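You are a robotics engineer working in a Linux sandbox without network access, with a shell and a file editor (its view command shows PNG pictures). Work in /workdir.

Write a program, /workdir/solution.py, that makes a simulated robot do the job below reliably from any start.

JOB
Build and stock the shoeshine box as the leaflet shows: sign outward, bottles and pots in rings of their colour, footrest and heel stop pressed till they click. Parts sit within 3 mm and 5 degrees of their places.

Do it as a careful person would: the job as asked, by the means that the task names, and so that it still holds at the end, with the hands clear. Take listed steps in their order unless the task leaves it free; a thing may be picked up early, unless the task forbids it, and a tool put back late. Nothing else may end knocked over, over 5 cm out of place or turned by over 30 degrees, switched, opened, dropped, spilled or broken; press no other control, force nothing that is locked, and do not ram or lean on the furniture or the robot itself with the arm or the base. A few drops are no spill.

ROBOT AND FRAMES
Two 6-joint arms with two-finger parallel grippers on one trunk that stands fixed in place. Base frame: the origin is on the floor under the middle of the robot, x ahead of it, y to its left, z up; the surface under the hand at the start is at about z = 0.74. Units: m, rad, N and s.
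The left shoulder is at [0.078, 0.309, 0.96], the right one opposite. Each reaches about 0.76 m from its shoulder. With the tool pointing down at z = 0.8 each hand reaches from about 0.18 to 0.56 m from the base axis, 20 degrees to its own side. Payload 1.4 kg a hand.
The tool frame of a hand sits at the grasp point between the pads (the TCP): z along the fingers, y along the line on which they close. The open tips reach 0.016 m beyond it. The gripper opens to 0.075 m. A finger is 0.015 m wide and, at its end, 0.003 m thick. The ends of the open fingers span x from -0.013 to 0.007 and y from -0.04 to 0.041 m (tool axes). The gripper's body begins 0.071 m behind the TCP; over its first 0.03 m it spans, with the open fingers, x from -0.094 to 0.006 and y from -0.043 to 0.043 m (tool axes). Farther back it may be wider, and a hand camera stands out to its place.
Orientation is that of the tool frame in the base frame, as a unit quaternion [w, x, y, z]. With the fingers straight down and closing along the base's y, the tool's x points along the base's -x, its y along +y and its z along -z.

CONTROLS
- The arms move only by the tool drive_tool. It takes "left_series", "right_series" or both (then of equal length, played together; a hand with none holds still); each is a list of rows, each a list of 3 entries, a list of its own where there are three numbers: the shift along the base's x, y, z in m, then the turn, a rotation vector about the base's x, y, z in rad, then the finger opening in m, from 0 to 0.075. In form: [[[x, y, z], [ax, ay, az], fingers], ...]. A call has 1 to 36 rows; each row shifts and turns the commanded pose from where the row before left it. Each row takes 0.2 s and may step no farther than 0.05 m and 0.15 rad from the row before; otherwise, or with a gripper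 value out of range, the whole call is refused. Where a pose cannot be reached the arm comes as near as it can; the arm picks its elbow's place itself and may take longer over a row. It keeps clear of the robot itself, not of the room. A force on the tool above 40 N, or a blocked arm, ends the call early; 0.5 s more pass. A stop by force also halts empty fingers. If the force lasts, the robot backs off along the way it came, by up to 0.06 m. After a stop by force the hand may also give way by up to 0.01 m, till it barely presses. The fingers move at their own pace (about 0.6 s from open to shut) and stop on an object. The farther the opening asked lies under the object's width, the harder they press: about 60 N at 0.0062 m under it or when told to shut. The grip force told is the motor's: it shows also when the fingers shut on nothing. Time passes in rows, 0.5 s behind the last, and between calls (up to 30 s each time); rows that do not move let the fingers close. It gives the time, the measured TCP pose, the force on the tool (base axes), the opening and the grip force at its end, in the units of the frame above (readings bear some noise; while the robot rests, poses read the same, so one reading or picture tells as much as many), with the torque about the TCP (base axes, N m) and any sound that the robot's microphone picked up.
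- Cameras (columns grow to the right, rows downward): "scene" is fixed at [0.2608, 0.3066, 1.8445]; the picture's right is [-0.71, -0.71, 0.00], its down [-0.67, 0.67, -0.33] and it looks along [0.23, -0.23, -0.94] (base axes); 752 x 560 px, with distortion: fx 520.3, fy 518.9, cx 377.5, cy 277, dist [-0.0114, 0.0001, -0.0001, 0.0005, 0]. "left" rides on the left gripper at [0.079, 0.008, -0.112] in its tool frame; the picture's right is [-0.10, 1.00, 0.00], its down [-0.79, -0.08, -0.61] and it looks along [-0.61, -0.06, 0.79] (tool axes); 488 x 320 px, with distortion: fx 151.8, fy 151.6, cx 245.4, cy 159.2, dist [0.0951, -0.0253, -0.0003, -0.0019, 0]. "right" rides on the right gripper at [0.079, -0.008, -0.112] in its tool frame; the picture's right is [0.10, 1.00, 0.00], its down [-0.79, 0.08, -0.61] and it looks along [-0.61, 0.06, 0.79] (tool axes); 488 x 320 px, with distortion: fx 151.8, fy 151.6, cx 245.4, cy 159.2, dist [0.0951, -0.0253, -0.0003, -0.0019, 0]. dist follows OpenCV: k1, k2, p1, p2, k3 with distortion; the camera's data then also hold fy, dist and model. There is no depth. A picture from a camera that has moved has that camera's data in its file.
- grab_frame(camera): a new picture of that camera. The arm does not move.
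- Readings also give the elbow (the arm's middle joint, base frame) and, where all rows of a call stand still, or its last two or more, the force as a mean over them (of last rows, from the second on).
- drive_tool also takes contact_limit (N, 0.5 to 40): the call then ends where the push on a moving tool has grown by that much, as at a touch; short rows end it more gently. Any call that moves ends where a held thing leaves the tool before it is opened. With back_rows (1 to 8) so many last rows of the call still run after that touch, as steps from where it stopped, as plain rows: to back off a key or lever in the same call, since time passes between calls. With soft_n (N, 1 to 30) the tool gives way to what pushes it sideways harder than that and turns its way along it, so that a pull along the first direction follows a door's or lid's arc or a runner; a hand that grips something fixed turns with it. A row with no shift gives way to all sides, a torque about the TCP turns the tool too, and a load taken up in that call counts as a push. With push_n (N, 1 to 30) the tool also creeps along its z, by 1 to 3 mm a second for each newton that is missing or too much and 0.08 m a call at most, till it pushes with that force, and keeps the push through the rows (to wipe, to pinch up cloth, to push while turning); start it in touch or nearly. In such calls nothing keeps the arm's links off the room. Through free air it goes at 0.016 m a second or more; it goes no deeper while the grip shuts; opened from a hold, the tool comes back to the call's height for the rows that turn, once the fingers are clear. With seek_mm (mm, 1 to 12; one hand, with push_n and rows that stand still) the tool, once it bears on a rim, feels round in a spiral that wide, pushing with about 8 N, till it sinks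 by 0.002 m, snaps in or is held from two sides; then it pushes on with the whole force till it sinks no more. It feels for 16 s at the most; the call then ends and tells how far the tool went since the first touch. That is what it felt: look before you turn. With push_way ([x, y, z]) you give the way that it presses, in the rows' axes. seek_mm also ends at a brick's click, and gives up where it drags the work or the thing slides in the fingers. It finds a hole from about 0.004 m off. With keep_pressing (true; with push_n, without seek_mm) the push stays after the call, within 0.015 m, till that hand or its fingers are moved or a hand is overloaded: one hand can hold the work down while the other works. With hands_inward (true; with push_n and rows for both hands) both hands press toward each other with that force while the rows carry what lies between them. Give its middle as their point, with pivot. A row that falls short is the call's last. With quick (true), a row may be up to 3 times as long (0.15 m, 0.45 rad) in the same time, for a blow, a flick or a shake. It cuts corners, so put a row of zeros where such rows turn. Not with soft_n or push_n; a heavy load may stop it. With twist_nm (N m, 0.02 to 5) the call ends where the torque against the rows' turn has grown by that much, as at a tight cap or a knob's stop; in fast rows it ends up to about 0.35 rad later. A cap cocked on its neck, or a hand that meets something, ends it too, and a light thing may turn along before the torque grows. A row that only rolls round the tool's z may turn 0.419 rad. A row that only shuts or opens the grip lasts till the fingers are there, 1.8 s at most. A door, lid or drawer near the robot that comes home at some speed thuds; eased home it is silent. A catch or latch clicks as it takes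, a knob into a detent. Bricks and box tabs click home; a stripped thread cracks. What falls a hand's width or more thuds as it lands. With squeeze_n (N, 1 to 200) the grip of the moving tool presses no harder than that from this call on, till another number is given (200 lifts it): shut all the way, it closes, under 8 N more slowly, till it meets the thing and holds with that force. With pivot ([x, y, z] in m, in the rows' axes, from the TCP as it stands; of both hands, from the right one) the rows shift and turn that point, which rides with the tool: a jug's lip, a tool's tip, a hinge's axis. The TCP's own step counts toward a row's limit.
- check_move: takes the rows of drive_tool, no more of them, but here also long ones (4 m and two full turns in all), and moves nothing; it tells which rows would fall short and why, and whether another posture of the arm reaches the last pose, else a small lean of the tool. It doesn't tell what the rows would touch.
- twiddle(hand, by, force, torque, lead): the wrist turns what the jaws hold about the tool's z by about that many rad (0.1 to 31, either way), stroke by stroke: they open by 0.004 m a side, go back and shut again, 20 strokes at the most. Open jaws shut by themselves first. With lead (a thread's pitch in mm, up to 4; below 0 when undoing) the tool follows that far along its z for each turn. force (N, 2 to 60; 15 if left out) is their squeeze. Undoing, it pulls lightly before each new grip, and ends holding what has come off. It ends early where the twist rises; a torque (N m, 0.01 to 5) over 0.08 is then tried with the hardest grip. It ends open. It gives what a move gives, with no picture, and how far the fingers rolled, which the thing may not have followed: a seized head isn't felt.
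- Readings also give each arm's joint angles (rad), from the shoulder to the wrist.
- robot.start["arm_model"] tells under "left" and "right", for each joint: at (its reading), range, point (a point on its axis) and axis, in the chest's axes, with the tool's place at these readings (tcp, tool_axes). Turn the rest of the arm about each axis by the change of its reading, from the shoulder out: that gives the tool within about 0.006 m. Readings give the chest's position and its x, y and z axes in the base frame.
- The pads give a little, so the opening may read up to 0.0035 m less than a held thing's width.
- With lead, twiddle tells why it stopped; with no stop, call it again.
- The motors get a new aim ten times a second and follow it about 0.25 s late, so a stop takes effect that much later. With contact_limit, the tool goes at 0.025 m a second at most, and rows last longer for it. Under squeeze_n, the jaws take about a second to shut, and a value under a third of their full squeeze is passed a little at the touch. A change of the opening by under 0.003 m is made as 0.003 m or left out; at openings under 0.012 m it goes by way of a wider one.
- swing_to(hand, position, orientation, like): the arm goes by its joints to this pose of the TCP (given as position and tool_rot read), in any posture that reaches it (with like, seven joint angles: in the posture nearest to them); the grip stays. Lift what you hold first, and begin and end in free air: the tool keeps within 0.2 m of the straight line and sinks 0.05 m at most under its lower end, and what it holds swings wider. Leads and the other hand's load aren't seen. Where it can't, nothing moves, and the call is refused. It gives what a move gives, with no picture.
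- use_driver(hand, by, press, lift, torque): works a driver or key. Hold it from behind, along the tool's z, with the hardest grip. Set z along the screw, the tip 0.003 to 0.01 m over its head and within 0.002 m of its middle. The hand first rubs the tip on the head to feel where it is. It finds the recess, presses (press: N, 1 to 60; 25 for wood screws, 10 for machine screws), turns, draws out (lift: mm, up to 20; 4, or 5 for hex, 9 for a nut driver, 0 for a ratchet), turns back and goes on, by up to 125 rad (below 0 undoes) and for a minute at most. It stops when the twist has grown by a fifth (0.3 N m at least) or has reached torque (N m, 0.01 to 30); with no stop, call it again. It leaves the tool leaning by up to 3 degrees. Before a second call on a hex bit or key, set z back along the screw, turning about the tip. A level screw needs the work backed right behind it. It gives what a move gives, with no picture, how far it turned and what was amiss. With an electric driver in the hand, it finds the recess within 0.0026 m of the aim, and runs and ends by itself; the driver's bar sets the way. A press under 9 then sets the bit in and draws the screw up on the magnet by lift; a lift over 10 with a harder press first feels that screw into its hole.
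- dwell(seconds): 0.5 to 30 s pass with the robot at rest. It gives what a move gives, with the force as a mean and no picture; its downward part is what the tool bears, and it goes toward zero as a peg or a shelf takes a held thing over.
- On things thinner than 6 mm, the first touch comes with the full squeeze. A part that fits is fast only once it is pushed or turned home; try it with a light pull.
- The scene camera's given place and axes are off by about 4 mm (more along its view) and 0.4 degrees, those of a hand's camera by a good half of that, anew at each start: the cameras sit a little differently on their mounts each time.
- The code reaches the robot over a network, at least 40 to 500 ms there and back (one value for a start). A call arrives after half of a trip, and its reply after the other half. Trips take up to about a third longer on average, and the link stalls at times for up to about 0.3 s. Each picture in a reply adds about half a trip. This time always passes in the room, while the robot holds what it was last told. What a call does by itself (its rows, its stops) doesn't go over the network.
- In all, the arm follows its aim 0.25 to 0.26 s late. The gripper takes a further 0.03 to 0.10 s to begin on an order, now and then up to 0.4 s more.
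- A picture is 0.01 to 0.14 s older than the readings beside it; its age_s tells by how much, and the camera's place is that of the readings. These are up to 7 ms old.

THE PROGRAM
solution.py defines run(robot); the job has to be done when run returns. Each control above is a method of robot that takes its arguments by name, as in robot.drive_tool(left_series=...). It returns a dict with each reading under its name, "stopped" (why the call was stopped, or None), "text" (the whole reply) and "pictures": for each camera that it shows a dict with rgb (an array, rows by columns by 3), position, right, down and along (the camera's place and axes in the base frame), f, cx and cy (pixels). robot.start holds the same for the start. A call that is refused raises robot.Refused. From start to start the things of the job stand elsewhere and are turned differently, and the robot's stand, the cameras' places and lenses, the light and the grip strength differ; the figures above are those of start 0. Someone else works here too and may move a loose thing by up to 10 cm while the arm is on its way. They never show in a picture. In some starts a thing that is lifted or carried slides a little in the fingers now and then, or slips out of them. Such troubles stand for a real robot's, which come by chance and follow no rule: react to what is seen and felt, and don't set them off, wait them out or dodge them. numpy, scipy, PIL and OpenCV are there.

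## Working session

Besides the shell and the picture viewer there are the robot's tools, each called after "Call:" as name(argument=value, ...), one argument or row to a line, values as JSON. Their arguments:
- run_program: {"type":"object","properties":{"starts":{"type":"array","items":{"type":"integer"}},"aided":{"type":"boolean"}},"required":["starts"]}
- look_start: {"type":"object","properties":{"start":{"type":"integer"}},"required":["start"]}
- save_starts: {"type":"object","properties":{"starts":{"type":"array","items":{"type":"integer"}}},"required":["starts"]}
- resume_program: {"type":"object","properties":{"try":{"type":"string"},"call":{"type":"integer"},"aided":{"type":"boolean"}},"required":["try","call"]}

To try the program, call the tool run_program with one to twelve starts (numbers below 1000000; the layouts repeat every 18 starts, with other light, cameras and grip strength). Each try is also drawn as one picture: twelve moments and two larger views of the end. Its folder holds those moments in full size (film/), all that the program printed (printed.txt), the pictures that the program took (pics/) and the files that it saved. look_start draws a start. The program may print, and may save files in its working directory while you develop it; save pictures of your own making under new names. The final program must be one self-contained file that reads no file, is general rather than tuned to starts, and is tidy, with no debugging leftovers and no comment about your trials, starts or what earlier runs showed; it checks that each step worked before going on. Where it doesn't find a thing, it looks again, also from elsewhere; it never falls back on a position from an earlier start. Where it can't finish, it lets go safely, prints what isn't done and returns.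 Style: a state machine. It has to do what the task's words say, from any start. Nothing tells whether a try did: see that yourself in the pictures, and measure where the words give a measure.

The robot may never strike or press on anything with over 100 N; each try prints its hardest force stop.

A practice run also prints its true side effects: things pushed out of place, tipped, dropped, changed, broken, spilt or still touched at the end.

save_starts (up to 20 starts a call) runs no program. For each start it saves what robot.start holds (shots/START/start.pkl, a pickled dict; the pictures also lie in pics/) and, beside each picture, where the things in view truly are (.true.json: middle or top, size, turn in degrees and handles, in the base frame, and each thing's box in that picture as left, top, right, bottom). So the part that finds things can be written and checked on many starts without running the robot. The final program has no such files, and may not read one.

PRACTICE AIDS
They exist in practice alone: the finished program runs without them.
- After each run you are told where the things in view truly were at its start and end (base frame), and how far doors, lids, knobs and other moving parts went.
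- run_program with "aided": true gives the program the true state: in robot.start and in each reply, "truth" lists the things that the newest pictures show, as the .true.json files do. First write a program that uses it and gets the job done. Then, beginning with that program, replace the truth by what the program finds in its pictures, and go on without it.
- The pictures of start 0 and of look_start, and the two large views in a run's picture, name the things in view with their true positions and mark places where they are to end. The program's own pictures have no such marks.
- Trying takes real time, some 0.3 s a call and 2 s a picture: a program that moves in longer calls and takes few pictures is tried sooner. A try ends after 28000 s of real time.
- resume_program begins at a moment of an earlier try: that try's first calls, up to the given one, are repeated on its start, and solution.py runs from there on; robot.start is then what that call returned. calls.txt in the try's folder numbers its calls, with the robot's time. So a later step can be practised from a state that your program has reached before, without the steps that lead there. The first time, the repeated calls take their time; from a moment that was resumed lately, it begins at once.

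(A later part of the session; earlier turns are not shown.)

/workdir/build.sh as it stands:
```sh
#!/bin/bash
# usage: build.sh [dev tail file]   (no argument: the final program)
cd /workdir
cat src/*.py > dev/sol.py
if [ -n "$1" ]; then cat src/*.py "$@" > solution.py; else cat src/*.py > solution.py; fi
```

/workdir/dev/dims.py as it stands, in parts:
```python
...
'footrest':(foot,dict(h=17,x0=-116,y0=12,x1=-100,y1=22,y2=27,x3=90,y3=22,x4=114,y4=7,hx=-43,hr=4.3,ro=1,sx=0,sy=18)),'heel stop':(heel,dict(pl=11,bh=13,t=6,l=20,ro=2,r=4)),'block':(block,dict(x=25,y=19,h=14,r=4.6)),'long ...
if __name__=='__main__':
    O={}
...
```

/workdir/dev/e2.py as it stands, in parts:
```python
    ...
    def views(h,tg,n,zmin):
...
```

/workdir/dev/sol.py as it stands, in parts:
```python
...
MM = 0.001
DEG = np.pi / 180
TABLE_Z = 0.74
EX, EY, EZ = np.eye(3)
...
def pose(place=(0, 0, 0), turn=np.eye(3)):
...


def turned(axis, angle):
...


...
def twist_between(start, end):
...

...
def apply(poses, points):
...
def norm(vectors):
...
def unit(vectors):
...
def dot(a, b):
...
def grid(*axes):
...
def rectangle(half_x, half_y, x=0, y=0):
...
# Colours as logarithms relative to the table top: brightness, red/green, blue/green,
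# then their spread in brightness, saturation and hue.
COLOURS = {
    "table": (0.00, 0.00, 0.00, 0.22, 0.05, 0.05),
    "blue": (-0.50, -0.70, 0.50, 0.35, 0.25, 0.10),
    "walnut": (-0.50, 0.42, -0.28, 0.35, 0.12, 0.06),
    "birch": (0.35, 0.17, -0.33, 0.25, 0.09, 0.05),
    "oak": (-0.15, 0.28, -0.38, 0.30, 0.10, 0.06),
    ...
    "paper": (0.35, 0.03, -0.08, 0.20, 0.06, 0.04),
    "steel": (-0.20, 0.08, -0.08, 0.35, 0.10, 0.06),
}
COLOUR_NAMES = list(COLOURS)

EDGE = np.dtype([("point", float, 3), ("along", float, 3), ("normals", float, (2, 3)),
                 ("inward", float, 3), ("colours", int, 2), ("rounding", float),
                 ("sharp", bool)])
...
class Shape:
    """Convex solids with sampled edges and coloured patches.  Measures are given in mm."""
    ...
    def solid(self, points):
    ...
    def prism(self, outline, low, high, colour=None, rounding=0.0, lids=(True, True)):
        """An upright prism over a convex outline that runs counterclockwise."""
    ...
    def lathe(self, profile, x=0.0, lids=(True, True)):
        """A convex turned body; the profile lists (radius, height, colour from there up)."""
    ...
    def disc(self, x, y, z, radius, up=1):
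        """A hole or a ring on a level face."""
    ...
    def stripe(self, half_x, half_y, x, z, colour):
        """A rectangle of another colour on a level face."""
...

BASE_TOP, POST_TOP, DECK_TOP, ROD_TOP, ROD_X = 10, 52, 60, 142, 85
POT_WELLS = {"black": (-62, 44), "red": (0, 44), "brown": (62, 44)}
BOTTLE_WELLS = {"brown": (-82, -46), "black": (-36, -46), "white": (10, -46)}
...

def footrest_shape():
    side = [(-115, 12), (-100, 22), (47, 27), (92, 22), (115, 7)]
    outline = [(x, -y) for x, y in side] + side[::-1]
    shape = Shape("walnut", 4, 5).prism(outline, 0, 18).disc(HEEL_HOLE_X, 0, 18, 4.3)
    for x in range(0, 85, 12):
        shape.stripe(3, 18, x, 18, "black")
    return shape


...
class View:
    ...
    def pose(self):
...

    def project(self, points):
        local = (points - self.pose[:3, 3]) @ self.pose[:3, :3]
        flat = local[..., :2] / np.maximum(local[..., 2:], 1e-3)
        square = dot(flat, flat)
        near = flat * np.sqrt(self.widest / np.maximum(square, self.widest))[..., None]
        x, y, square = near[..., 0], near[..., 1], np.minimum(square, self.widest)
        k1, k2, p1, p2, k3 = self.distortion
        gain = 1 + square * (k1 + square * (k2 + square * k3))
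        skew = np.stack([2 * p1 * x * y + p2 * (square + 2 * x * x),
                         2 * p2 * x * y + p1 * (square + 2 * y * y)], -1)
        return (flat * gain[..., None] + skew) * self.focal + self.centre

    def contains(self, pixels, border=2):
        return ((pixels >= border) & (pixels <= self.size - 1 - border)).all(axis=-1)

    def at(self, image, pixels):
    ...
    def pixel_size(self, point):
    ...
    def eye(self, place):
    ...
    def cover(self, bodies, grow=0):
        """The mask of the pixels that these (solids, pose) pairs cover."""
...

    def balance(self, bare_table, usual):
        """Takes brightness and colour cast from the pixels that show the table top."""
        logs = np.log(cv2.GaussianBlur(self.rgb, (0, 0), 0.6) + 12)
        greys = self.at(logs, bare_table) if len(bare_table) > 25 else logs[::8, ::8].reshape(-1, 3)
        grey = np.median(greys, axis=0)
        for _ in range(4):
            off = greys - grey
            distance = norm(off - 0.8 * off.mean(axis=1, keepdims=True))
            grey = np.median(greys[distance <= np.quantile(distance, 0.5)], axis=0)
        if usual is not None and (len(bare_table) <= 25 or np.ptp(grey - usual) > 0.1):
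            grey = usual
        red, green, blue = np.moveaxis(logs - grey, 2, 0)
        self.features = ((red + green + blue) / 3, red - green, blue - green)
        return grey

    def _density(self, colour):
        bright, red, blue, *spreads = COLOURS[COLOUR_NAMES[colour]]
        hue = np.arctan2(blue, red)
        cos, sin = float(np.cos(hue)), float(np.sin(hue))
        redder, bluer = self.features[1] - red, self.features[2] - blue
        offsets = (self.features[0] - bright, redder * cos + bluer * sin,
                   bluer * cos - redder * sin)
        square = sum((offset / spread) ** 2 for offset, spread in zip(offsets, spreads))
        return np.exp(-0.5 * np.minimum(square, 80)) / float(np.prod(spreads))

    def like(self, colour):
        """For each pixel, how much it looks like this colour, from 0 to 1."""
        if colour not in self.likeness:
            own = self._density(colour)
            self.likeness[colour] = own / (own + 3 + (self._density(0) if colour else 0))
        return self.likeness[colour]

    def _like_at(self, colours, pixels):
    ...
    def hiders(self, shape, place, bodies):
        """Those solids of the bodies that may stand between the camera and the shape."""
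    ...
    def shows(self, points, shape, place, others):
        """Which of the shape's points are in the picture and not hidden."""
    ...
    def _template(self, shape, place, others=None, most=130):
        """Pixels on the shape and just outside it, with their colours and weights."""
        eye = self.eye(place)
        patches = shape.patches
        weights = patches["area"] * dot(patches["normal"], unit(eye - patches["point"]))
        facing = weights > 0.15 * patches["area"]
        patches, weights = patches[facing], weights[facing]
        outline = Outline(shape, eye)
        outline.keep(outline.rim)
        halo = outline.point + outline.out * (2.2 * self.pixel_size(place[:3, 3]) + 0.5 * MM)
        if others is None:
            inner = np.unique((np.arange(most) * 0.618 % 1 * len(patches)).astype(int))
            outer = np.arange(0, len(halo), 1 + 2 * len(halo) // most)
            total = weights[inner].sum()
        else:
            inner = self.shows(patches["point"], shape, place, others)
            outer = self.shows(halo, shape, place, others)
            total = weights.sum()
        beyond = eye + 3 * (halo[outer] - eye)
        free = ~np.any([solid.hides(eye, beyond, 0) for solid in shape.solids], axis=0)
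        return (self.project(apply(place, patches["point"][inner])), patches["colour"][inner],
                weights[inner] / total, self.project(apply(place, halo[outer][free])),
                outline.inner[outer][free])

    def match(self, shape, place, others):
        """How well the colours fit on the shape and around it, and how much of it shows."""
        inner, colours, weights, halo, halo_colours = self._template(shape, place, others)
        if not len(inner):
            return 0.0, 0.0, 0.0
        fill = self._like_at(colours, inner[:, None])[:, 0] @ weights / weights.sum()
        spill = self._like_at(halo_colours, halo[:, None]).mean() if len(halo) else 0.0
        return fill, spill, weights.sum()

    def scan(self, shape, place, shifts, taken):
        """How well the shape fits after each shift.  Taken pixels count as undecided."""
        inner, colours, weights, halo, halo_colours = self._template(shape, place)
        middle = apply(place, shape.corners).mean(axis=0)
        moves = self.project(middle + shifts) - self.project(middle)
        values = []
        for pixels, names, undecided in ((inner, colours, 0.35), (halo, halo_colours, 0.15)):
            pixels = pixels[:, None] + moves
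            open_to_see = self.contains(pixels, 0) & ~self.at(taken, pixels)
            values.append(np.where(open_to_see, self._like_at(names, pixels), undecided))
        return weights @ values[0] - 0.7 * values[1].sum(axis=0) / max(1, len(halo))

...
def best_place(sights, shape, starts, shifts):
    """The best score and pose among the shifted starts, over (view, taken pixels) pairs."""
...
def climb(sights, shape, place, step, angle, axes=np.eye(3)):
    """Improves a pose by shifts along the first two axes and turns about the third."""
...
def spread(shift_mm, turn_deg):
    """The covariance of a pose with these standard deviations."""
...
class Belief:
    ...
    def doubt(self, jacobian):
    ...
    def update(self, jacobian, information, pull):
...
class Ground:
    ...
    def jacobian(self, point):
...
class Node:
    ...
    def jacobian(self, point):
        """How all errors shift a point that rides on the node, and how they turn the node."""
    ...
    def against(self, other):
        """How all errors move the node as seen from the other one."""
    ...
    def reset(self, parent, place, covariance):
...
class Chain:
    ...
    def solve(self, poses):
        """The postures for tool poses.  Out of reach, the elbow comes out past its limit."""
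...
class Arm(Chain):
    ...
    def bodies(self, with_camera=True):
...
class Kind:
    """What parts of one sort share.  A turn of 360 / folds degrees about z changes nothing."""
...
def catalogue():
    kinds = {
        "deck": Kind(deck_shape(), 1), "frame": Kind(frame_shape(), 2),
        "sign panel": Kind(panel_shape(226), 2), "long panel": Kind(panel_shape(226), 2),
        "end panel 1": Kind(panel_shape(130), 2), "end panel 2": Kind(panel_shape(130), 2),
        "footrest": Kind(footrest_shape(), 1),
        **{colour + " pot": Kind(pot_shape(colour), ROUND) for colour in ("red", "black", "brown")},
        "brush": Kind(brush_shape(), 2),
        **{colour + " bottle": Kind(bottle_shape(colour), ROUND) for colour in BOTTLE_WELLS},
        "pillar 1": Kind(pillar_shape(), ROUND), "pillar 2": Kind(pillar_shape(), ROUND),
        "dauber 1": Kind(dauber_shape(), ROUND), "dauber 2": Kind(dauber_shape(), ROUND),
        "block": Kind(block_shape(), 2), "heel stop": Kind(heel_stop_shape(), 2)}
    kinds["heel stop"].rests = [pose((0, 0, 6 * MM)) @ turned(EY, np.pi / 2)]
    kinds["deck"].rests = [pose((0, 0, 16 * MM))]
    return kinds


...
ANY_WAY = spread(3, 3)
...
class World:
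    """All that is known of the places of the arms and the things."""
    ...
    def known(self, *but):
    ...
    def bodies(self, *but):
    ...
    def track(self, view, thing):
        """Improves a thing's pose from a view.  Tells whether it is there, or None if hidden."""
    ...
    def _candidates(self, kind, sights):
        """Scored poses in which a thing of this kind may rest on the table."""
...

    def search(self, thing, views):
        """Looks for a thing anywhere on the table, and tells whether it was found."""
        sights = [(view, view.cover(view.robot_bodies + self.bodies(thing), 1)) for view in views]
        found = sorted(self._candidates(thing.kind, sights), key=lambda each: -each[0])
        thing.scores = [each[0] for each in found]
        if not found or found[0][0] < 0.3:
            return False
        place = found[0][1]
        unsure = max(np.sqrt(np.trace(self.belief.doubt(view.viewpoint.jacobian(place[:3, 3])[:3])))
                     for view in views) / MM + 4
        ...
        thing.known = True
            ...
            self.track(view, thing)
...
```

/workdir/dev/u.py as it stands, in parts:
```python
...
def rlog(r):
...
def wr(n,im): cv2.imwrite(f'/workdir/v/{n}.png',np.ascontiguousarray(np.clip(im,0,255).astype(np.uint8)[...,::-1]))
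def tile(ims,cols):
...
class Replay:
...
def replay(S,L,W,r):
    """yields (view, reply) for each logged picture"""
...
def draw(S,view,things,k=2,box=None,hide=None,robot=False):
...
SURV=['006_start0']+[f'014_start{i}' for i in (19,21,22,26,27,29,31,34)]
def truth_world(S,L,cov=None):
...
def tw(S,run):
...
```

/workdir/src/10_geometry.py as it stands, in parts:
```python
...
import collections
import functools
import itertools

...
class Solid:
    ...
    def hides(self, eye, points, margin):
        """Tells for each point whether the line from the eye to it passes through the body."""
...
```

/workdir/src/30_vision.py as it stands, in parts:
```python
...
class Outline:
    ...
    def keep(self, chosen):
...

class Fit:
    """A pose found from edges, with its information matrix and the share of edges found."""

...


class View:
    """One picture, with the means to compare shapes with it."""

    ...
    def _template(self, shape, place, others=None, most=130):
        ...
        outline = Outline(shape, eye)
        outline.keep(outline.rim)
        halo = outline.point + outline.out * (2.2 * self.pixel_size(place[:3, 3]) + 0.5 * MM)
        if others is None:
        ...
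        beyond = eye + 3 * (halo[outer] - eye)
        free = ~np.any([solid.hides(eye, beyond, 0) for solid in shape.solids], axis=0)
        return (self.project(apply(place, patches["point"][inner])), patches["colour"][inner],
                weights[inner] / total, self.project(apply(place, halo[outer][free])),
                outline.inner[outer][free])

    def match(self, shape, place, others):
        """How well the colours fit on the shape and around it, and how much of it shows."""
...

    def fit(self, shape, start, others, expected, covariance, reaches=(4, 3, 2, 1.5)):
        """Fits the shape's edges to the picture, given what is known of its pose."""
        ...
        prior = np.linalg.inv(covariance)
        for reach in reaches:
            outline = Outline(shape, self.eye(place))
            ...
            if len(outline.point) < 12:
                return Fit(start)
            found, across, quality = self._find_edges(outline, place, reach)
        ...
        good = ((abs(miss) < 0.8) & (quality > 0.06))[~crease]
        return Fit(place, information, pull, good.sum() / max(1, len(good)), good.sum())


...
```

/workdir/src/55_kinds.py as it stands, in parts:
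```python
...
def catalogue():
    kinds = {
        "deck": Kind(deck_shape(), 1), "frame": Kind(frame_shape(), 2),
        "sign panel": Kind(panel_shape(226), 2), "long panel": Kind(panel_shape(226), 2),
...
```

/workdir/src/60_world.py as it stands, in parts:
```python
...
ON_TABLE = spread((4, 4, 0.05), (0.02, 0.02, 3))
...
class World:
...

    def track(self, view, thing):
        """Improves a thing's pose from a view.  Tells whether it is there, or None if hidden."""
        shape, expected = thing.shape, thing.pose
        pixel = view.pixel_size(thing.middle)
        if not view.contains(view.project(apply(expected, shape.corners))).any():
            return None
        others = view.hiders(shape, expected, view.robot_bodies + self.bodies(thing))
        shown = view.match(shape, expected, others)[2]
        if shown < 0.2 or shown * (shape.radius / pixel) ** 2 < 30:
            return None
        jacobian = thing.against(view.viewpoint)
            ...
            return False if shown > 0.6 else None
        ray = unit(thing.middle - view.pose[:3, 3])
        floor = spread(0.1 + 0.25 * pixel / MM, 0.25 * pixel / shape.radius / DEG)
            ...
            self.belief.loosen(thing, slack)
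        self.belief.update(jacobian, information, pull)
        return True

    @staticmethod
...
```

```bash
cd /workdir; python3 - <<'EOF'
p='/workdir/src/20_shapes.py'; s=open(p).read()
s=s[:s.index("BASE_TOP, POST_TOP")]+'''BASE_TOP, POST_TOP, DECK_TOP, ROD_TOP, ROD_X = 11, 53, 61, 142, 85
POT_WELLS = {"red": (0, 44), "black": (-62, 44), "brown": (62, 44)}
BOTTLE_WELLS = {"brown": (-82, -46), "black": (-36, -46), "white": (10, -46)}
DAUBER_WELLS = [(54, -46), (92, -46)]
RECESS_DEPTH, HEEL_HOLE_X, PIN_LENGTH = 4, -40, 10
RACK_SLOTS = {"sign panel": (0, -40, 4), "long panel": (0, 40, 4),
              "end panel 1": (-75, 0, 4), "end panel 2": (75, 0, 4)}


def frame_shape():
    shape = Shape("walnut", 4, 10).prism(rectangle(132, 84), 0, BASE_TOP, rounding=1)
    for x, y in itertools.product((-118, 118), (-70, 70)):
        shape.prism(rectangle(12, 12, x, y), BASE_TOP, POST_TOP, lids=(False, True))
    for x in (-ROD_X, ROD_X):
        shape.lathe([(4, BASE_TOP, "steel"), (4, ROD_TOP - 1.5, "steel"),
                     (2.5, ROD_TOP, "steel")], x, lids=(False, True))
    return shape


def panel_shape(name, shape=None, place=(0, 0, 0)):
    shape, (x, y, z) = shape or Shape("blue", 3, 7), place
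    shape.prism(rectangle(65 if "end" in name else 113, 3, x, y), z, z + 42, "blue", rounding=1)
    if "sign" in name:
        offsets = abs(shape.patches["point"] / MM - (x, y - 3, z + 23))
        shape.patches["colour"][(offsets < (66, 1, 13)).all(axis=1)] = COLOUR_NAMES.index("sign")
    return shape


def rack_shape(panels=()):
    shape = Shape("oak", 4, 9).prism(rectangle(88, 55), 0, 4)
    for x, (y, half) in itertools.product((-75, 75), ((-48, 4), (-20, 16), (20, 16), (48, 4))):
        shape.prism(rectangle(10, half, x, y), 4, 18, lids=(False, True))
    for name in panels:
        panel_shape(name, shape, RACK_SLOTS[name])
    return shape


def deck_shape():
    shape = Shape("birch", 4, 9).prism(rectangle(132, 84), 0, 8)
    for wells, radius in ((POT_WELLS.values(), 25.8), (BOTTLE_WELLS.values(), 20.8),
                          (DAUBER_WELLS, 13.3), ([(-ROD_X, 0), (ROD_X, 0)], 4.6)):
        for x, y in wells:
            shape.disc(x, y, 8, radius)
    return shape


def battens_shape():
    shape = Shape("oak", 4, 6)
    return shape.prism(rectangle(6, 60, -60), 0, 16).prism(rectangle(6, 60, 60), 0, 16)


def pot_shape(colour):
    return Shape(colour, 3, 5).lathe([(17.5, 0, None), (19.8, 2, None), (19.8, 10, "label"),
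                                      (19.8, 40, None), (19.8, 72.5, None), (18.5, 74, None)])


def bottle_shape(colour):
    shape = Shape(colour, 3, 5)
    shape.lathe([(13, 0, None), (15, 2, None), (15, 17, "label"), (15, 44, None),
                 (15, 69, None), (11.3, 77, None)], lids=(True, False))
    return shape.lathe([(11.3, 77, None), (11.3, 94, None), (10.3, 95, None)], lids=(False, True))


def dauber_shape():
    shape = Shape("beech", 3, 4)
    shape.lathe([(10.5, 0, "bristle"), (12.4, 2, "bristle"), (12.4, 15, None),
                 (12.4, 59, None), (7, 68, None)], lids=(True, False))
    return shape.lathe([(7, 68, None), (8, 88, None), (6, 96, None)], lids=(False, True))


def pillar_shape():
    shape = Shape("blue", 3, 4).lathe([(12, 0, None), (12, 70, None)])
    return shape.disc(0, 0, 70, 4.5).disc(0, 0, 0, 4.5, up=-1)


def brush_shape():
    shape = Shape("orange", 3, 5).prism(rectangle(50, 15.5), 15, 30, rounding=3.5)
    return shape.prism(rectangle(48, 13.5), 0, 15, "bristle", lids=(True, False))


def footrest_shape():
    side = [(-115, 12), (-98, 22), (50, 28), (95, 23), (118, 8)]
    outline = [(x, -y) for x, y in side] + side[::-1]
    shape = Shape("teak", 4, 5).prism(outline, 0, 18, rounding=2.5).disc(HEEL_HOLE_X, 0, 18, 4.2)
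    for x in range(3, 88, 12):
        shape.stripe(3, 18, x, 18, "rubber")
    return shape


def heel_stop_shape():
    shape = Shape("black", 1.5, 3)
    shape.prism(rectangle(7, 20), PIN_LENGTH, PIN_LENGTH + 14, rounding=2.5)
    return shape.lathe([(2.5, 0, None), (4, 1.5, None), (4, PIN_LENGTH, None)],
                       lids=(True, False))


def block_shape():
    return Shape("oak", 3, 4).prism(rectangle(26, 20), 0, 14).disc(0, 0, 14, 4.5)


def leaflet_shape():
    return Shape("paper", 10, 16).prism(rectangle(210, 150, 0, 150), -2, 0)
'''
s=s.replace('''    "steel": (-0.20, 0.08, -0.08, 0.35, 0.10, 0.06),
''','''    "steel": (-0.20, 0.08, -0.08, 0.35, 0.10, 0.06),
    "beech": (0.35, 0.17, -0.33, 0.25, 0.09, 0.05),
    "teak": (-0.50, 0.42, -0.28, 0.35, 0.12, 0.06),
    "rubber": (-1.05, 0.00, 0.00, 0.30, 0.08, 0.08),
    "sign": (0.0, -0.05, 0.05, 0.30, 0.3, 0.1),
''')
open(p,'w').write(s)
p='/workdir/src/55_kinds.py'; s=open(p).read()
s=s.replace('''        "sign panel": Kind(panel_shape(226), 2), "long panel": Kind(panel_shape(226), 2),
        "end panel 1": Kind(panel_shape(130), 2), "end panel 2": Kind(panel_shape(130), 2),
''','''        "full rack": Kind(rack_shape(RACK_SLOTS), 1), "leaflet": Kind(leaflet_shape(), 1),
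        "rack": Kind(rack_shape(), 2), "battens": Kind(battens_shape(), 2),
        **{name: Kind(panel_shape(name), 1 if "sign" in name else 2) for name in RACK_SLOTS},
''').replace('("red", "black", "brown")','POT_WELLS').replace('''    return kinds''','''    kinds["leaflet"].rests = [pose((0, 0, 2 * MM)) @ turned(EX, 60 * DEG)]
    return kinds''')
open(p,'w').write(s)
EOF
./build.sh; cd dev; cat > col.py <<'EOF'
from u import *
import sol as S
def collect(W,v,C):
    for t in W.known():
        if t.name=='leaflet' or (t in v.fits and (v.fits[t].support>0.4)):
            P=t.pose; p=t.shape.patches; cosv=S.dot(p['normal'],S.unit(v.eye(P)-p['point'])); p=p[cosv>0.35]
            p=p[v.shows(p['point'],t.shape,P,v.hiders(t.shape,P,v.robot_bodies+W.bodies(t)))]
            u=v.project(S.apply(P,p['point'])); F=np.stack([v.at(f,u) for f in v.features],-1)
            for c in np.unique(p['colour']):
                f=F[p['colour']==c]; C.setdefault(S.COLOUR_NAMES[c],[]).append(f[::1+len(f)//40])
    X=S.grid(np.arange(.28,.65,.02),np.arange(-.4,.5,.02),[.74]); u=v.project(X); u=u[v.contains(u)]; u=u[~v.at(v.cover(v.robot_bodies+W.bodies(),2),u)]
    C.setdefault('table',[]).append(np.stack([v.at(f,u) for f in v.features],-1))
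def report(C):
    for n in S.COLOURS:
        if n not in C: continue
        F=np.vstack(C[n]); m=np.median(F,0); m[0]=np.quantile(F[:,0],[.1,.9]).mean(); h=np.arctan2(m[2],m[1]); D=F-m; D=np.c_[D[:,0],D[:,1]*np.cos(h)+D[:,2]*np.sin(h),D[:,2]*np.cos(h)-D[:,1]*np.sin(h)]
        k=(abs(D)<np.quantile(abs(D),.9,0)).all(1)
        print(f'    "{n}": ('+', '.join('%.2f'%x for x in np.r_[m,np.quantile(abs(D),.85,0)/1.44])+'),',len(F),'%.2f'%np.corrcoef(D[k,0],D[k,1])[0,1])
if __name__=='__main__':
    C={}
    for run in SURV:
        W=tw(S,run)
        for n in('footrest','pillar 2','block','heel stop','leaflet'): W.search(W.things[n],list(W.views))
        t=W.things['leaflet']; print(run,np.round(t.scores,2),t.pose[:3,3]*1e3,np.degrees(np.arctan2(t.pose[1,0],t.pose[0,0])).round(),[round(v.fits[t].support,2) for v in W.views if t in v.fits])
        for v in W.views: collect(W,v,C)
    report(C)
EOF
export OMP_NUM_THREADS=1 OPENBLAS_NUM_THREADS=1; python3 col.py | sed 's/np.float64//g'
```

```text
006_start0 [0.45 0.42 0.37 0.27] [954.32 603.7  742.  ] 98.0 [(0.58), (0.35), (0.48), (0.51), (0.47), (0.42)]
014_start19 [0.54 0.49 0.4  0.3 ] [914.13 686.96 741.99] 101.0 [(0.28), (0.6), (0.08)]
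014_start21 [0.59 0.57 0.38 0.37] [ 938.42 -532.24  742.  ] -43.0 [(0.23), (0.17), (0.14)]
014_start22 [0.43 0.42 0.39 0.35] [970.66 544.37 742.02] 104.0 [(0.36), (0.52), (0.55), (0.04), (0.17)]
014_start26 [0.53 0.43 0.38 0.38] [906.77 623.9  741.99] 99.0 [(0.24), (0.4), (0.18), (0.32)]
014_start27 [0.43 0.42 0.37 0.29] [911.51 578.5  742.02] 93.0 [(0.28), (0.52), (0.42), (0.1), (0.31)]
014_start29 [0.52 0.4  0.4  0.33] [912.23 701.07 742.  ] -106.0 [(0.22), (0.36), (0.37)]
014_start31 [0.52 0.38 0.35 0.31] [987.8  777.11 741.99] 115.0 [(0.44), (0.38), (0.21), (0.16)]
014_start34 [0.47 0.41 0.41 0.38] [897.33 588.   742.01] 95.0 [(0.25), (0.56), (0.28), (0.23)]
    "table": (-0.04, -0.00, 0.00, 0.13, 0.01, 0.01), 20117 0.43
    "blue": (-0.56, -0.35, 0.42, 0.26, 0.21, 0.05), 12064 -0.17
    "walnut": (-0.53, 0.32, -0.25, 0.22, 0.05, 0.02), 3524 -0.20
    "birch": (0.26, 0.13, -0.24, 0.11, 0.03, 0.02), 2049 -0.32
    "oak": (-0.33, 0.21, -0.26, 0.19, 0.08, 0.01), 1659 0.05
    "orange": (-0.28, 0.35, -0.31, 0.22, 0.07, 0.02), 1396 -0.08
    "brown": (-0.73, 0.40, -0.28, 0.21, 0.14, 0.03), 2599 -0.14
    "red": (-0.66, 0.92, -0.05, 0.21, 0.31, 0.04), 1779 -0.16
    "black": (-0.95, 0.02, 0.00, 0.30, 0.02, 0.04), 3962 -0.32
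    "bristle": (-0.91, 0.13, -0.13, 0.25, 0.10, 0.04), 2107 -0.28
    "white": (0.23, 0.02, -0.01, 0.22, 0.03, 0.01), 1246 -0.64
    "label": (-0.16, 0.05, -0.08, 0.22, 0.03, 0.02), 5431 -0.57
    "paper": (0.17, 0.05, -0.10, 0.16, 0.05, 0.01), 1974 -0.32
    "steel": (-0.36, 0.12, -0.08, 0.25, 0.16, 0.03), 2095 -0.78
    "beech": (-0.06, 0.15, -0.26, 0.20, 0.05, 0.01), 3198 -0.22
    "teak": (-0.37, 0.27, -0.17, 0.14, 0.07, 0.02), 1780 -0.07
    "rubber": (-0.67, 0.23, -0.13, 0.16, 0.06, 0.02), 1420 0.04
    "sign": (-0.09, 0.04, -0.10, 0.24, 0.10, 0.02), 1482 0.23
```

```bash
cd /workdir; python3 - <<'EOF'
p='/workdir/src/20_shapes.py'; s=open(p).read()
a=s.index('    "table": (0.00'); b=s.index("}\nCOLOUR_NAMES")
s=s[:a]+'''    "table": (-0.12, 0.00, 0.00, 0.14, 0.02, 0.02),
    "blue": (-0.56, -0.42, 0.46, 0.30, 0.19, 0.08),
    "walnut": (-0.53, 0.32, -0.25, 0.28, 0.08, 0.035),
    "birch": (0.15, 0.13, -0.24, 0.22, 0.06, 0.03),
    "oak": (-0.30, 0.21, -0.27, 0.24, 0.08, 0.025),
    "beech": (-0.03, 0.15, -0.26, 0.25, 0.06, 0.025),
    "teak": (-0.42, 0.28, -0.18, 0.24, 0.08, 0.03),
    "orange": (-0.25, 0.35, -0.31, 0.26, 0.08, 0.03),
    "brown": (-0.70, 0.42, -0.30, 0.25, 0.13, 0.04),
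    "red": (-0.66, 0.92, -0.05, 0.26, 0.28, 0.06),
    "black": (-0.98, 0.02, 0.00, 0.28, 0.04, 0.04),
    "bristle": (-0.95, 0.12, -0.12, 0.28, 0.09, 0.05),
    "rubber": (-0.75, 0.18, -0.11, 0.20, 0.08, 0.04),
    "white": (0.25, 0.02, -0.01, 0.24, 0.03, 0.02),
    "label": (-0.14, 0.05, -0.09, 0.28, 0.04, 0.025),
    "sign": (-0.09, 0.04, -0.12, 0.28, 0.10, 0.04),
    "steel": (-0.36, 0.12, -0.08, 0.30, 0.14, 0.04),
    "print": None,
'''+s[b:]
s=s.replace('Shape("paper", 10, 16)','Shape("print", 10, 16)').replace("# then their spread in brightness, saturation and hue.","# then their spread in brightness, saturation and hue.  Print is told by its many edges.")
open(p,'w').write(s)
p='/workdir/src/30_vision.py'; s=open(p).read()
old=s[s.index("    def balance("):s.index("    def _density")]
new='''    def balance(self, bare_table, usual):
        """Takes colour cast and shading from the pixels that show the table top."""
        logs = np.log(cv2.GaussianBlur(self.rgb, (0, 0), 0.6) + 12)
        features = logs @ np.array([(1 / 3, 1, 0), (1 / 3, -1, -1), (1 / 3, 0, 1)], np.float32)
        greys = self.at(features, bare_table)
        grey = np.median(np.r_[greys, features[::99, 0]], axis=0) if usual is None else usual
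        for width in (0.08, 0.05, 0.03, 0.03):
            alike = (norm((greys - grey)[:, 1:]) < width) & (greys[:, 0] > grey[0] - 0.5)
            grey = np.median(np.r_[greys[alike], [grey] * 10], axis=0)
        coarse = grid(np.linspace(-1, 1, 24), np.linspace(-1, 1, 24))[:, ::-1]
        terms, everywhere = (np.c_[np.ones(len(at)), at, at ** 2, at.prod(axis=1)]
                             for at in (2 * bare_table[alike] / self.size - 1, coarse))
        shading, brighter = np.zeros(6), greys[alike, 0] - grey[0]
        for _ in range(4):
            weighted = terms.T / (1 + ((brighter - terms @ shading - 0.03) / 0.08) ** 2)
            shading = np.linalg.solve(weighted @ terms + 2 * np.eye(6), weighted @ brighter)
        features -= grey
        features[..., 0] -= cv2.resize(np.clip(everywhere @ shading, -0.35, 0.2).reshape(24, 24),
                                       tuple(self.size))
        self.features = cv2.split(features)
        return grey

'''
s=s.replace(old,new)
s=s.replace('''        if colour not in self.likeness:
            own = self._density(colour)
            self.likeness[colour] = own / (own + 3 + (self._density(0) if colour else 0))
        return self.likeness[colour]
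''','''        if colour in self.likeness:
            return self.likeness[colour]
        if COLOURS[COLOUR_NAMES[colour]]:
            own = self._density(colour)
            result = own / (own + 15 + (self._density(0) if colour else 0))
        else:
            marks = cv2.morphologyEx(self.features[0], cv2.MORPH_BLACKHAT, np.ones((5, 5))) > 0.07
            result = np.minimum(1, 5 * cv2.GaussianBlur(marks.astype(np.float32), (0, 0), 4))
        return self.likeness.setdefault(colour, result)
''')
# exact scan
s=s.replace('''        return (self.project(apply(place, patches["point"][inner])), patches["colour"][inner],
                weights[inner] / total, self.project(apply(place, halo[outer][free])),
                outline.inner[outer][free])''','''        return (apply(place, patches["point"][inner])[:, None], patches["colour"][inner],
                weights[inner] / total, apply(place, halo[outer][free])[:, None],
                outline.inner[outer][free])''').replace('"""Pixels on the shape and just outside','"""Points on the shape and just outside')
s=s.replace('''self._like_at(colours, inner[:, None])[:, 0]''','''self._like_at(colours, self.project(inner))[:, 0]''').replace('''self._like_at(halo_colours, halo[:, None])''','''self._like_at(halo_colours, self.project(halo))''')
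s=s.replace('''        middle = apply(place, shape.corners).mean(axis=0)
        moves = self.project(middle + shifts) - self.project(middle)
        values = []
        for pixels, names, undecided in ((inner, colours, 0.35), (halo, halo_colours, 0.15)):
            pixels = pixels[:, None] + moves
''','''        values = []
        for points, names, undecided in ((inner, colours, 0.35), (halo, halo_colours, 0.15)):
            pixels = self.project(points + shifts)
''')
old=s[s.index("    def project(self"):s.index("    def contains")]
new='''    def project(self, points):
        x, y, depth = np.moveaxis((points - self.pose[:3, 3]) @ self.pose[:3, :3], -1, 0)
        x, y = x / np.maximum(depth, 1e-3), y / np.maximum(depth, 1e-3)
        square = x * x + y * y
        share = self.widest / np.maximum(square, self.widest)
        square = square * share
        k1, k2, p1, p2, k3 = self.distortion
        gain = 1 + square * (k1 + square * (k2 + square * k3)) + 2 * share * (p1 * y + p2 * x)
        return np.stack([(x * gain + p2 * square) * self.focal[0] + self.centre[0],
                         (y * gain + p1 * square) * self.focal[1] + self.centre[1]], -1)

'''
s=s.replace(old,new)
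s=s.replace('''        return ((pixels >= border) & (pixels <= self.size - 1 - border)).all(axis=-1)''','''        inside = (pixels >= border) & (pixels <= self.size - 1 - border)
        return inside[..., 0] & inside[..., 1]''')
open(p,'w').write(s)
p='/workdir/src/60_world.py'; s=open(p).read()
old=s[s.index("    def search(self"):]
new='''    def _sights(self, thing, views):
        return [(view, view.cover(view.robot_bodies + self.bodies(thing), 1)) for view in views]

    def _adopt(self, thing, place, views):
        unsure = max(np.trace(self.belief.doubt(view.viewpoint.jacobian(place[:3, 3])[:3]))
                     for view in views) ** 0.5 / MM + 4
        thing.reset(self.ground, place, spread((unsure, unsure, 0.2), (0.1, 0.1, 6)))
        thing.known = True
        for view in sorted(views, key=lambda view: view.pixel_size(thing.middle)):
            self.track(view, thing)

    def search(self, thing, views):
        """Looks for a thing anywhere on the table, and tells whether it was found."""
        found = sorted(self._candidates(thing.kind, self._sights(thing, views)),
                       key=lambda each: -each[0])
        thing.scores = [each[0] for each in found if each is found[0] or norm(twist_between(each[1],found[0][1])*(1,1,1,.02,.02,.02))>0.02]
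        if not found or found[0][0] < 0.3:
            return False
        self._adopt(thing, found[0][1], views)
        return True

    def find_leaflet(self):
        """The leaflet leans somewhere at the back and faces the robot."""
        leaflet = self.things["leaflet"]
        sights = self._sights(leaflet, self.views)
        starts = [pose((0.7, 0.1, TABLE_Z)) @ turned(EZ, yaw * DEG) @ leaflet.kind.rests[0]
                  for yaw in range(-110, -69, 10)]
        shifts = grid(np.arange(-0.14, 0.15, 0.02), np.arange(-0.4, 0.41, 0.04), [0])
        place = best_place(sights, leaflet.shape, starts, shifts)[1]
        leaflet.score, place = climb(sights, leaflet.shape, place, 0.01, 5 * DEG)
        leaflet.reset(self.ground, place, ANY_WAY)
        leaflet.known = True
'''
s=s.replace(old,new)
open(p,'w').write(s)
EOF
./build.sh; cd dev; cat > w2.py <<'EOF'
from u import *
import sol as S
def survey(run,quiet=False):
    L=rlog(run); _,WT=truth_world(S,L); r=Replay(L); W=S.World(r); t0=time.time()
    for v,rep in replay(S,L,W,r): pass
    out=[]
    for t in W.things.values():
        if t.name=='leaflet':
            W.find_leaflet(); out.append('leaf %.2f %s %.0f'%(t.score,(t.pose[:2,3]-WT.things['deck'].pose[:2,3]).round(3),np.degrees(np.arctan2(t.pose[1,0],t.pose[0,0])))); continue
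        if t.name in('rack','battens') or 'panel' in t.name: continue
        ok=W.search(t,list(W.views))
    for t in W.things.values():
        if not hasattr(t,'scores'): continue
        c=[x for x in WT.known() if x.name[:6]==t.name[:6] and x.name[6:9].strip(' 12')==t.name[6:9].strip(' 12')]
        e=min([S.norm(x.true[:3,3]-t.pose[:3,3])*1e3 for x in c],default=-1)
        if t.name in('full rack','deck'): e=np.degrees(np.arctan2(t.pose[1,0],t.pose[0,0]))
        sc=t.scores+[0,0]
        out.append(f"{t.name[:3]}{t.name[-1:]} {sc[0]*100:.0f}/{sc[1]*100:.0f} {e:.0f}")
    if not quiet: print(run[-2:],'%.0fs'%(time.time()-t0),'|'.join(out))
    return W
if __name__=='__main__':
    ims=[]
    for run in (sys.argv[1:] or SURV):
        W=survey(run); ims.append(draw(S,W.views[8],W.known(),1,hide=W))
    wr('a',tile(ims,3))
EOF
export OMP_NUM_THREADS=1 OPENBLAS_NUM_THREADS=1; python3 w2.py
```

```text
t0 7s leaf 0.47 [ 0.31 -0.18] -96|deck 70/65 -89|frae 89/63 7|fulk 45/20 -89|foot 96/22 -1|redt 80/0 10|blat 88/56 9|brot 89/54 12|bruh 84/37 8|broe 83/25 7|blae 79/39 8|whie 70/52 7|pil1 85/79 134|pil2 83/0 9|dau1 96/93 12|dau2 93/26 11|blok 93/0 -1|heep 90/52 -1
19 7s leaf 0.42 [ 0.3  -0.27] -91|deck 70/40 90|frae 77/50 3|fulk 38/13 -90|foot 90/24 -1|redt 78/0 5|blat 80/59 4|brot 85/62 4|bruh 90/33 4|broe 84/25 4|blae 81/53 4|whie 76/41 3|pil1 81/80 113|pil2 80/24 4|dau1 94/79 5|dau2 78/42 4|blok 93/53 -1|heep 69/61 -1
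21 7s leaf 0.38 [ 0.32 -0.24] -92|deck 46/45 120|frae 68/61 8|fulk 41/40 90|foot 91/23 -1|redt 75/0 8|blat 80/60 6|brot 74/59 9|bruh 93/35 8|broe 87/26 7|blae 82/36 5|whie 75/50 7|pil1 79/78 10|pil2 78/7 313|dau1 92/90 8|dau2 90/49 7|blok 93/51 -1|heep 89/41 -1
22 7s leaf 0.41 [ 0.32 -0.33] -95|deck 58/58 91|frae 67/55 6|fulk 41/23 -90|foot 87/22 -1|redt 72/0 5|blat 83/48 4|brot 87/51 4|bruh 84/34 5|broe 82/23 5|blae 76/58 5|whie 79/71 6|pil1 81/78 484|pil2 81/27 7|dau1 96/83 3|dau2 83/43 4|blok 96/0 -1|heep 86/43 -1
26 7s leaf 0.41 [ 0.31 -0.34] -89|deck 64/62 -90|frae 74/53 9|fulk 43/18 -90|foot 96/78 -1|redt 76/0 11|blat 86/65 25|brot 86/65 9|bruh 91/32 7|broe 90/34 10|blae 88/62 8|whie 57/35 8|pil1 78/75 167|pil2 75/0 10|dau1 97/91 12|dau2 91/31 8|blok 94/94 -1|heep 77/64 -1
27 7s leaf 0.43 [ 0.33 -0.22] -99|deck 71/57 -90|frae 74/53 6|fulk 45/22 -90|foot 94/16 -1|redt 73/0 6|blat 86/52 5|brot 85/55 8|bruh 86/28 4|broe 83/22 5|blae 79/48 4|whie 72/54 5|pil1 78/76 119|pil2 76/0 7|dau1 94/85 4|dau2 85/60 6|blok 94/40 -1|heep 80/56 -1
29 7s leaf 0.40 [ 0.32 -0.26] -92|deck 69/65 90|frae 69/59 12|fulk 32/25 -90|foot 79/31 -1|redt 58/16 14|blat 59/57 440|brot 63/47 11|bruh 73/48 10|broe 58/46 10|blae 66/65 335|whie 69/66 14|pil1 85/80 196|pil2 81/32 13|dau1 95/69 11|dau2 69/45 14|blok 97/29 -1|heep 87/65 -1
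31 7s leaf 0.42 [ 0.32 -0.2 ] -98|deck 63/33 -90|frae 67/52 31|fulk 36/19 -90|foot 89/22 -1|redt 74/0 3|blat 70/54 5|brot 87/59 3|bruh 82/31 4|broe 77/27 3|blae 75/49 5|whie 77/57 4|pil1 82/81 366|pil2 81/0 4|dau1 91/87 3|dau2 88/51 4|blok 92/42 -1|heep 80/56 -1
34 7s leaf 0.41 [ 0.29 -0.22] -91|deck 64/63 89|frae 63/54 6|fulk 41/24 -91|foot 95/22 -1|redt 71/0 7|blat 77/64 6|brot 79/54 7|bruh 84/28 5|broe 80/20 4|blae 83/44 5|whie 75/44 8|pil1 71/61 7|pil2 61/0 10|dau1 93/85 6|dau2 85/38 10|blok 92/0 -1|heep 74/72 -1
```

View /workdir/v/a.png

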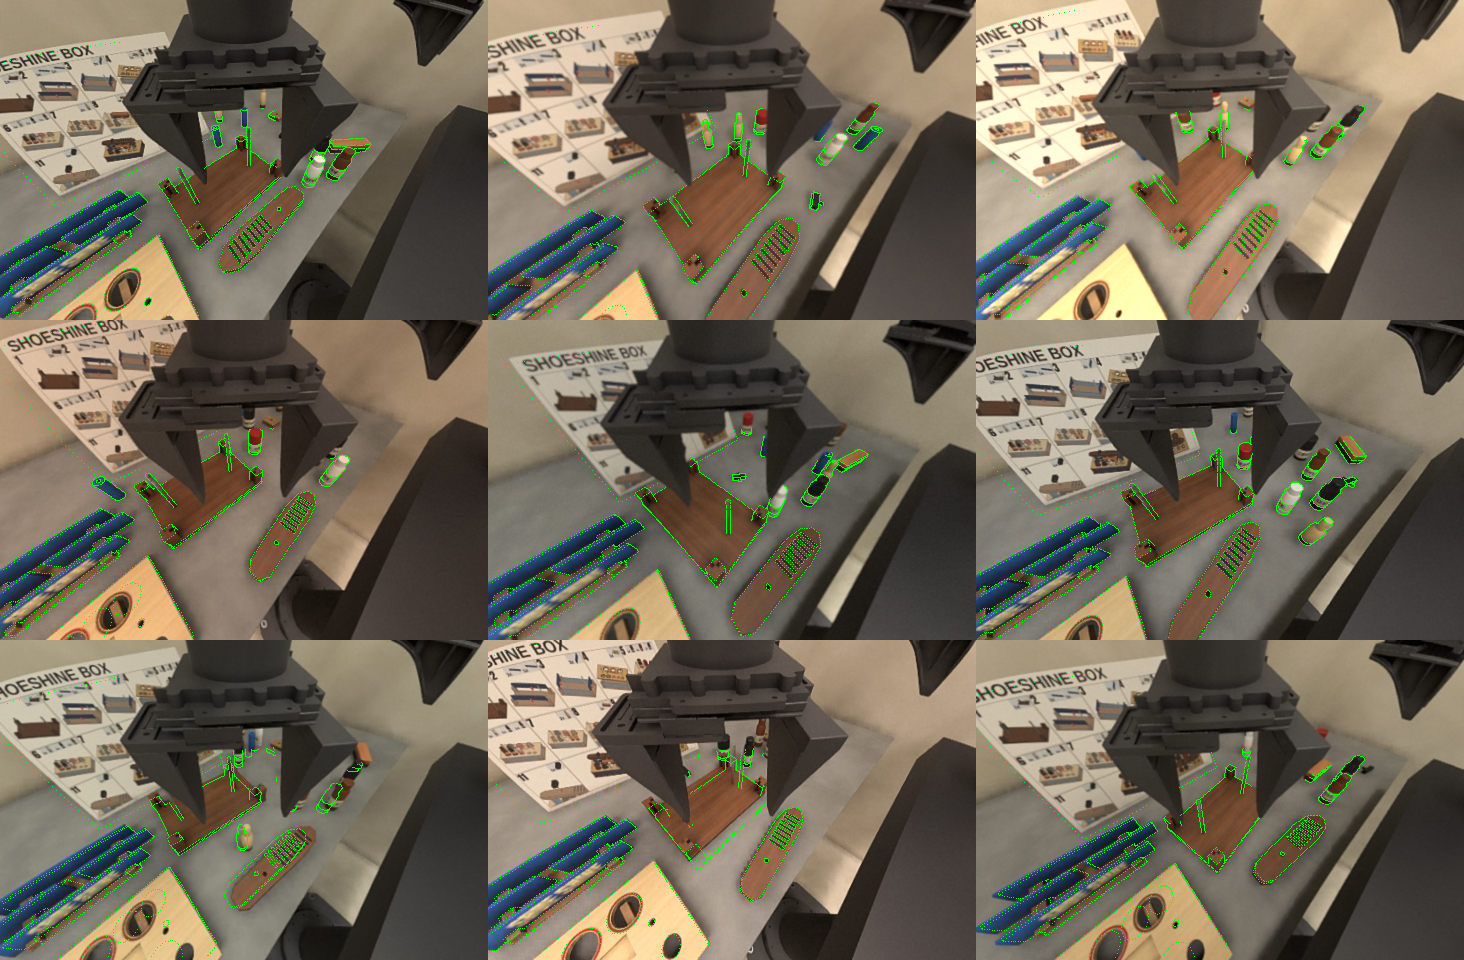

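```bash
cd /workdir; python3 - <<'EOF'
p='/workdir/src/30_vision.py'; s=open(p).read()
old=s[s.index("class Fit:"):s.index("class View:")]
new='''@dataclasses.dataclass
class Fit:
    """A pose found in a picture, what the picture tells of it, and how well it matches."""

    pose: np.ndarray
    information: np.ndarray
    pull: np.ndarray
    support: float
    fill: float
    spill: float
    shown: float

    @property
    def merit(self):
        return (self.support + self.fill - 0.7 * self.spill) / 2

    @property
    def good(self):
        return self.support > 0.4 and self.fill > 0.35


'''
s=s.replace(old,new)
s=s.replace('''    def fit(self, shape, start, others, expected, covariance, reaches=(4, 3, 2, 1.5)):''','''    def _fit(self, shape, start, others, expected, covariance):''').replace("for reach in reaches:","for reach in (4, 3, 2, 1.5):").replace("return Fit(start)","return None")
s=s.replace('''        return Fit(place, information, pull, good.sum() / max(1, len(good)), good.sum())
''','''        return Fit(place, information, pull, good.sum() / (len(good) + 3),
                   *self.match(shape, place, others))

    def examine(self, shape, expected, bodies, doubt, slack):
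        """Fits a shape near where it is expected.  Gives None if too little of it shows."""
        if not self.contains(self.project(apply(expected, shape.patches["point"][::7]))).any():
            return None
        pixel = self.pixel_size(apply(expected, shape.middle)[0])
        others = self.hiders(shape, expected, self.robot_bodies + bodies)
        shown = self.match(shape, expected, others)[2]
        if shown < 0.2 or shown * (shape.radius / pixel) ** 2 < 30:
            return None
        start, unsure = expected, np.sqrt(np.trace(doubt[:3, :3]))
        if unsure > 2 * pixel:
            start = climb([(self, self.cover(others))], shape, expected, 0.6 * unsure,
                          np.sqrt(doubt[5, 5]), self.pose[:3, :3].T)[1]
        return self._fit(shape, start, others, expected, doubt + slack)
''')
s=s.replace('''        outline.keep(outline.rim)
''','''        outline.keep(outline.outer < 0)
''')
s=s.replace('''        free = ~np.any([solid.hides(eye, beyond, 0) for solid in shape.solids], axis=0)
''','''        free = ~np.any([solid.hides(eye, beyond, 0) for solid in shape.solids], axis=0)
        free |= ~outline.rim[outer]
''')
open(p,'w').write(s)
p='/workdir/src/10_geometry.py'; s=open(p).read()
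s=s.replace("import functools\n","import dataclasses\nimport functools\n",1); open(p,'w').write(s)
p='/workdir/src/60_world.py'; s=open(p).read()
old=s[s.index("    def track(self"):s.index("        ray = unit(thing.middle")]
new='''    def track(self, view, thing):
        """Improves a thing's pose from a view, if it shows there."""
        shape, pixel = thing.shape, view.pixel_size(thing.middle)
        jacobian = thing.against(view.viewpoint)
        doubt = self.belief.doubt(jacobian) + spread(0.05, 0.02)
        slack = ON_TABLE if thing.parent is self.ground else ANY_WAY
        fit = view.fits[thing] = view.examine(shape, thing.pose, self.bodies(thing), doubt, slack)
        if not (fit and fit.good):
            return
'''
s=s.replace(old,new).replace('''        self.belief.update(jacobian, information, pull)
        return True
''','''        self.belief.update(jacobian, information, pull)
''')
old=s[s.index("    def _adopt("):s.index("    def find_leaflet")]
new='''    def _merit(self, thing, place, views):
        """How well a pose is borne out by the nearest views, each taken by itself."""
        merits = []
        for view in sorted(views, key=lambda view: view.pixel_size(place[:3, 3])):
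            doubt = self.belief.doubt(view.viewpoint.jacobian(place[:3, 3])) + spread(0.2, 0.1)
            fit = view.examine(thing.shape, place, self.bodies(thing), doubt, ON_TABLE)
            merits += [(fit.merit * fit.shown, fit.shown)] if fit else []
            if len(merits) == 5:
                break
        total, weight = np.sum([(0, 0.1), *merits], axis=0)
        return total / weight

    def search(self, thing, views):
        """Looks for a thing anywhere on the table, and tells whether it was found."""
        found = sorted(self._candidates(thing.kind, self._sights(thing, views)),
                       key=lambda each: -each[0])
        places = [place for score, place in found[:4] if score > found[0][0] - 0.25]
        if thing.kind.folds == 1:
            places += [place @ turned(EZ, np.pi) for place in places]
        merits = [self._merit(thing, place, views) for place in places]
        if max(merits, default=0) < 0.4:
            return False
        place = places[np.argmax(merits)]
        thing.scores = [max(merits)]+sorted([m for m,p in zip(merits,places) if norm(twist_between(p,place)*(1,1,1,.02,.02,.02*(thing.kind.folds==1)))>0.02])[::-1]
        unsure = max(np.trace(self.belief.doubt(view.viewpoint.jacobian(place[:3, 3])[:3]))
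                     for view in views) ** 0.5 / MM + 4
        thing.reset(self.ground, place, spread((unsure, unsure, 0.2), (0.1, 0.1, 6)))
        thing.known = True
        for view in sorted(views, key=lambda view: view.pixel_size(thing.middle)):
            self.track(view, thing)
        return True

'''
s=s.replace(old,new)
open(p,'w').write(s)
p='/workdir/src/55_kinds.py'; s=open(p).read()
s=s.replace('''"deck": Kind(deck_shape(), 1), "frame": Kind(frame_shape(), 2),''','''"frame": Kind(frame_shape(), 2), "deck": Kind(deck_shape(), 1),''')
open(p,'w').write(s)
p='/workdir/dev/w2.py'; s=open(p).read()
s=s.replace("    if not quiet:","    out.append('ok '+' '.join('%d/%d'%(sum(f.good and f.gain<16 for f in v.fits.values() if f),sum(1 for f in v.fits.values() if f)) for v in W.views))\n    if not quiet:")
open(p,'w').write(s)
EOF
./build.sh; cd dev; export OMP_NUM_THREADS=1 OPENBLAS_NUM_THREADS=1; python3 w2.py
```

```text
t0 10s leaf 0.47 [ 0.31 -0.18] -95|frae 90/80 7|deck 90/68 -89|fulk 76/73 -89|foot 94/57 -1|redt 82/0 10|blat 86/0 9|brot 87/0 12|bruh 82/0 8|broe 85/0 6|blae 82/0 8|whie 77/38 7|pil1 87/87 133|pil2 87/0 10|dau1 89/86 12|dau2 86/0 12|blok 88/0 -1|heep 90/0 -1|ok 13/13 7/7 4/4 9/10 11/11 9/9 5/5 11/11 11/11 4/4 17/17
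19 10s leaf 0.42 [ 0.3  -0.26] -90|frae 88/80 4|deck 86/63 -90|fulk 69/67 -90|foot 91/56 -1|redt 82/0 5|blat 85/50 4|brot 86/52 4|bruh 91/0 5|broe 87/0 5|blae 82/0 5|whie 76/43 4|pil1 86/85 5|pil2 85/0 113|dau1 89/87 5|dau2 89/0 5|blok 91/0 -1|heep 72/47 -1|ok 6/6 13/13 8/8 8/8 12/12 7/8 3/3 11/11 10/10 3/3 15/15
21 10s leaf 0.39 [ 0.32 -0.24] -91|frae 84/77 6|deck 63/50 -90|fulk 73/71 -90|foot 92/55 -1|redt 83/0 6|blat 84/48 4|brot 89/52 7|bruh 87/0 5|broe 86/0 4|blae 86/0 3|whie 78/40 5|pil1 87/84 311|pil2 84/0 8|dau1 90/90 4|dau2 90/0 6|blok 87/0 -1|heep 89/0 -1|ok 8/8 12/12 9/9 9/9 13/13 6/7 5/5 11/12 8/9 5/5 17/17
22 11s leaf 0.41 [ 0.32 -0.33] -95|frae 90/61 5|deck 89/66 -90|fulk 73/71 -90|foot 90/57 -1|redt 83/0 4|blat 88/0 4|brot 89/0 4|bruh 83/0 5|broe 85/0 5|blae 82/42 5|whie 76/50 5|pil1 86/83 6|pil2 83/0 484|dau1 89/88 4|dau2 88/0 3|blok 88/0 -1|heep 87/0 -1|ok 4/4 13/13 8/8 11/11 14/14 7/7 4/4 12/12 7/7 4/4 17/17
26 11s leaf 0.39 [ 0.31 -0.34] -90|frae 90/61 7|deck 86/61 -90|fulk 72/70 -90|foot 92/55 -1|redt 83/0 20|blat 86/40 10|brot 89/50 14|bruh 86/0 11|broe 88/0 13|blae 86/35 10|whie 74/33 9|pil1 85/78 161|pil2 72/0 12|dau1 87/82 11|dau2 82/0 13|blok 78/0 -1|heep 85/48 -1|ok 5/5 12/15 7/7 4/8 13/16 4/6 2/2 12/13 10/11 1/2 5/10
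27 10s leaf 0.43 [ 0.32 -0.22] -99|frae 89/37 4|deck 88/63 -90|fulk 74/72 -90|foot 93/55 -1|redt 81/0 5|blat 84/0 4|brot 87/0 7|bruh 84/0 3|broe 86/0 4|blae 80/0 3|whie 71/36 3|pil1 86/83 6|pil2 82/0 120|dau1 88/81 2|dau2 81/0 5|blok 87/0 -1|heep 88/0 -1|ok 4/4 14/14 7/8 7/8 14/14 6/6 2/2 8/9 9/9 3/3 11/11
29 10s leaf 0.41 [ 0.32 -0.25] -91|frae 84/72 7|deck 87/64 -90|fulk 77/74 -90|foot 90/53 -1|redt 80/0 8|blat 88/46 7|brot 87/45 8|bruh 83/0 6|broe 85/0 7|blae 84/35 7|whie 69/43 8|pil1 86/85 191|pil2 85/0 7|dau1 90/90 7|dau2 90/0 7|blok 90/0 -1|heep 88/49 -1|ok 5/5 11/11 7/7 7/7 15/15 8/9 2/2 11/11 9/9 3/3 7/7
31 12s leaf 0.40 [ 0.32 -0.22] -99|frae 82/73 21|deck 63/44 -90|fulk 54/54 90|foot 59/39 -1|redt 74/0 9|blat 62/43 8|brot 57/33 8|bruh 64/0 7|broe 57/38 8|blae 58/44 8|whie 54/50 7|pil1 56/52 18|pil2 69/53 19|dau1 65/44 18|dau2 44/35 19|blok 83/0 -1|heep 57/46 -1|ok 2/6 8/14 6/8 9/10 12/16 4/7 2/4 5/13 5/6 3/3 10/17
34 11s leaf 0.42 [ 0.29 -0.21] -90|frae 84/67 6|deck 87/62 -91|fulk 72/70 -91|foot 88/58 -1|redt 70/0 6|blat 83/38 5|brot 86/0 6|bruh 82/0 4|broe 85/0 4|blae 84/0 4|whie 77/44 7|pil1 86/78 6|pil2 78/0 8|dau1 86/80 5|dau2 80/0 8|blok 89/0 -1|heep 76/54 -1|ok 3/3 14/14 6/6 9/10 15/15 5/5 1/1 12/13 8/8 2/2 11/11
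```

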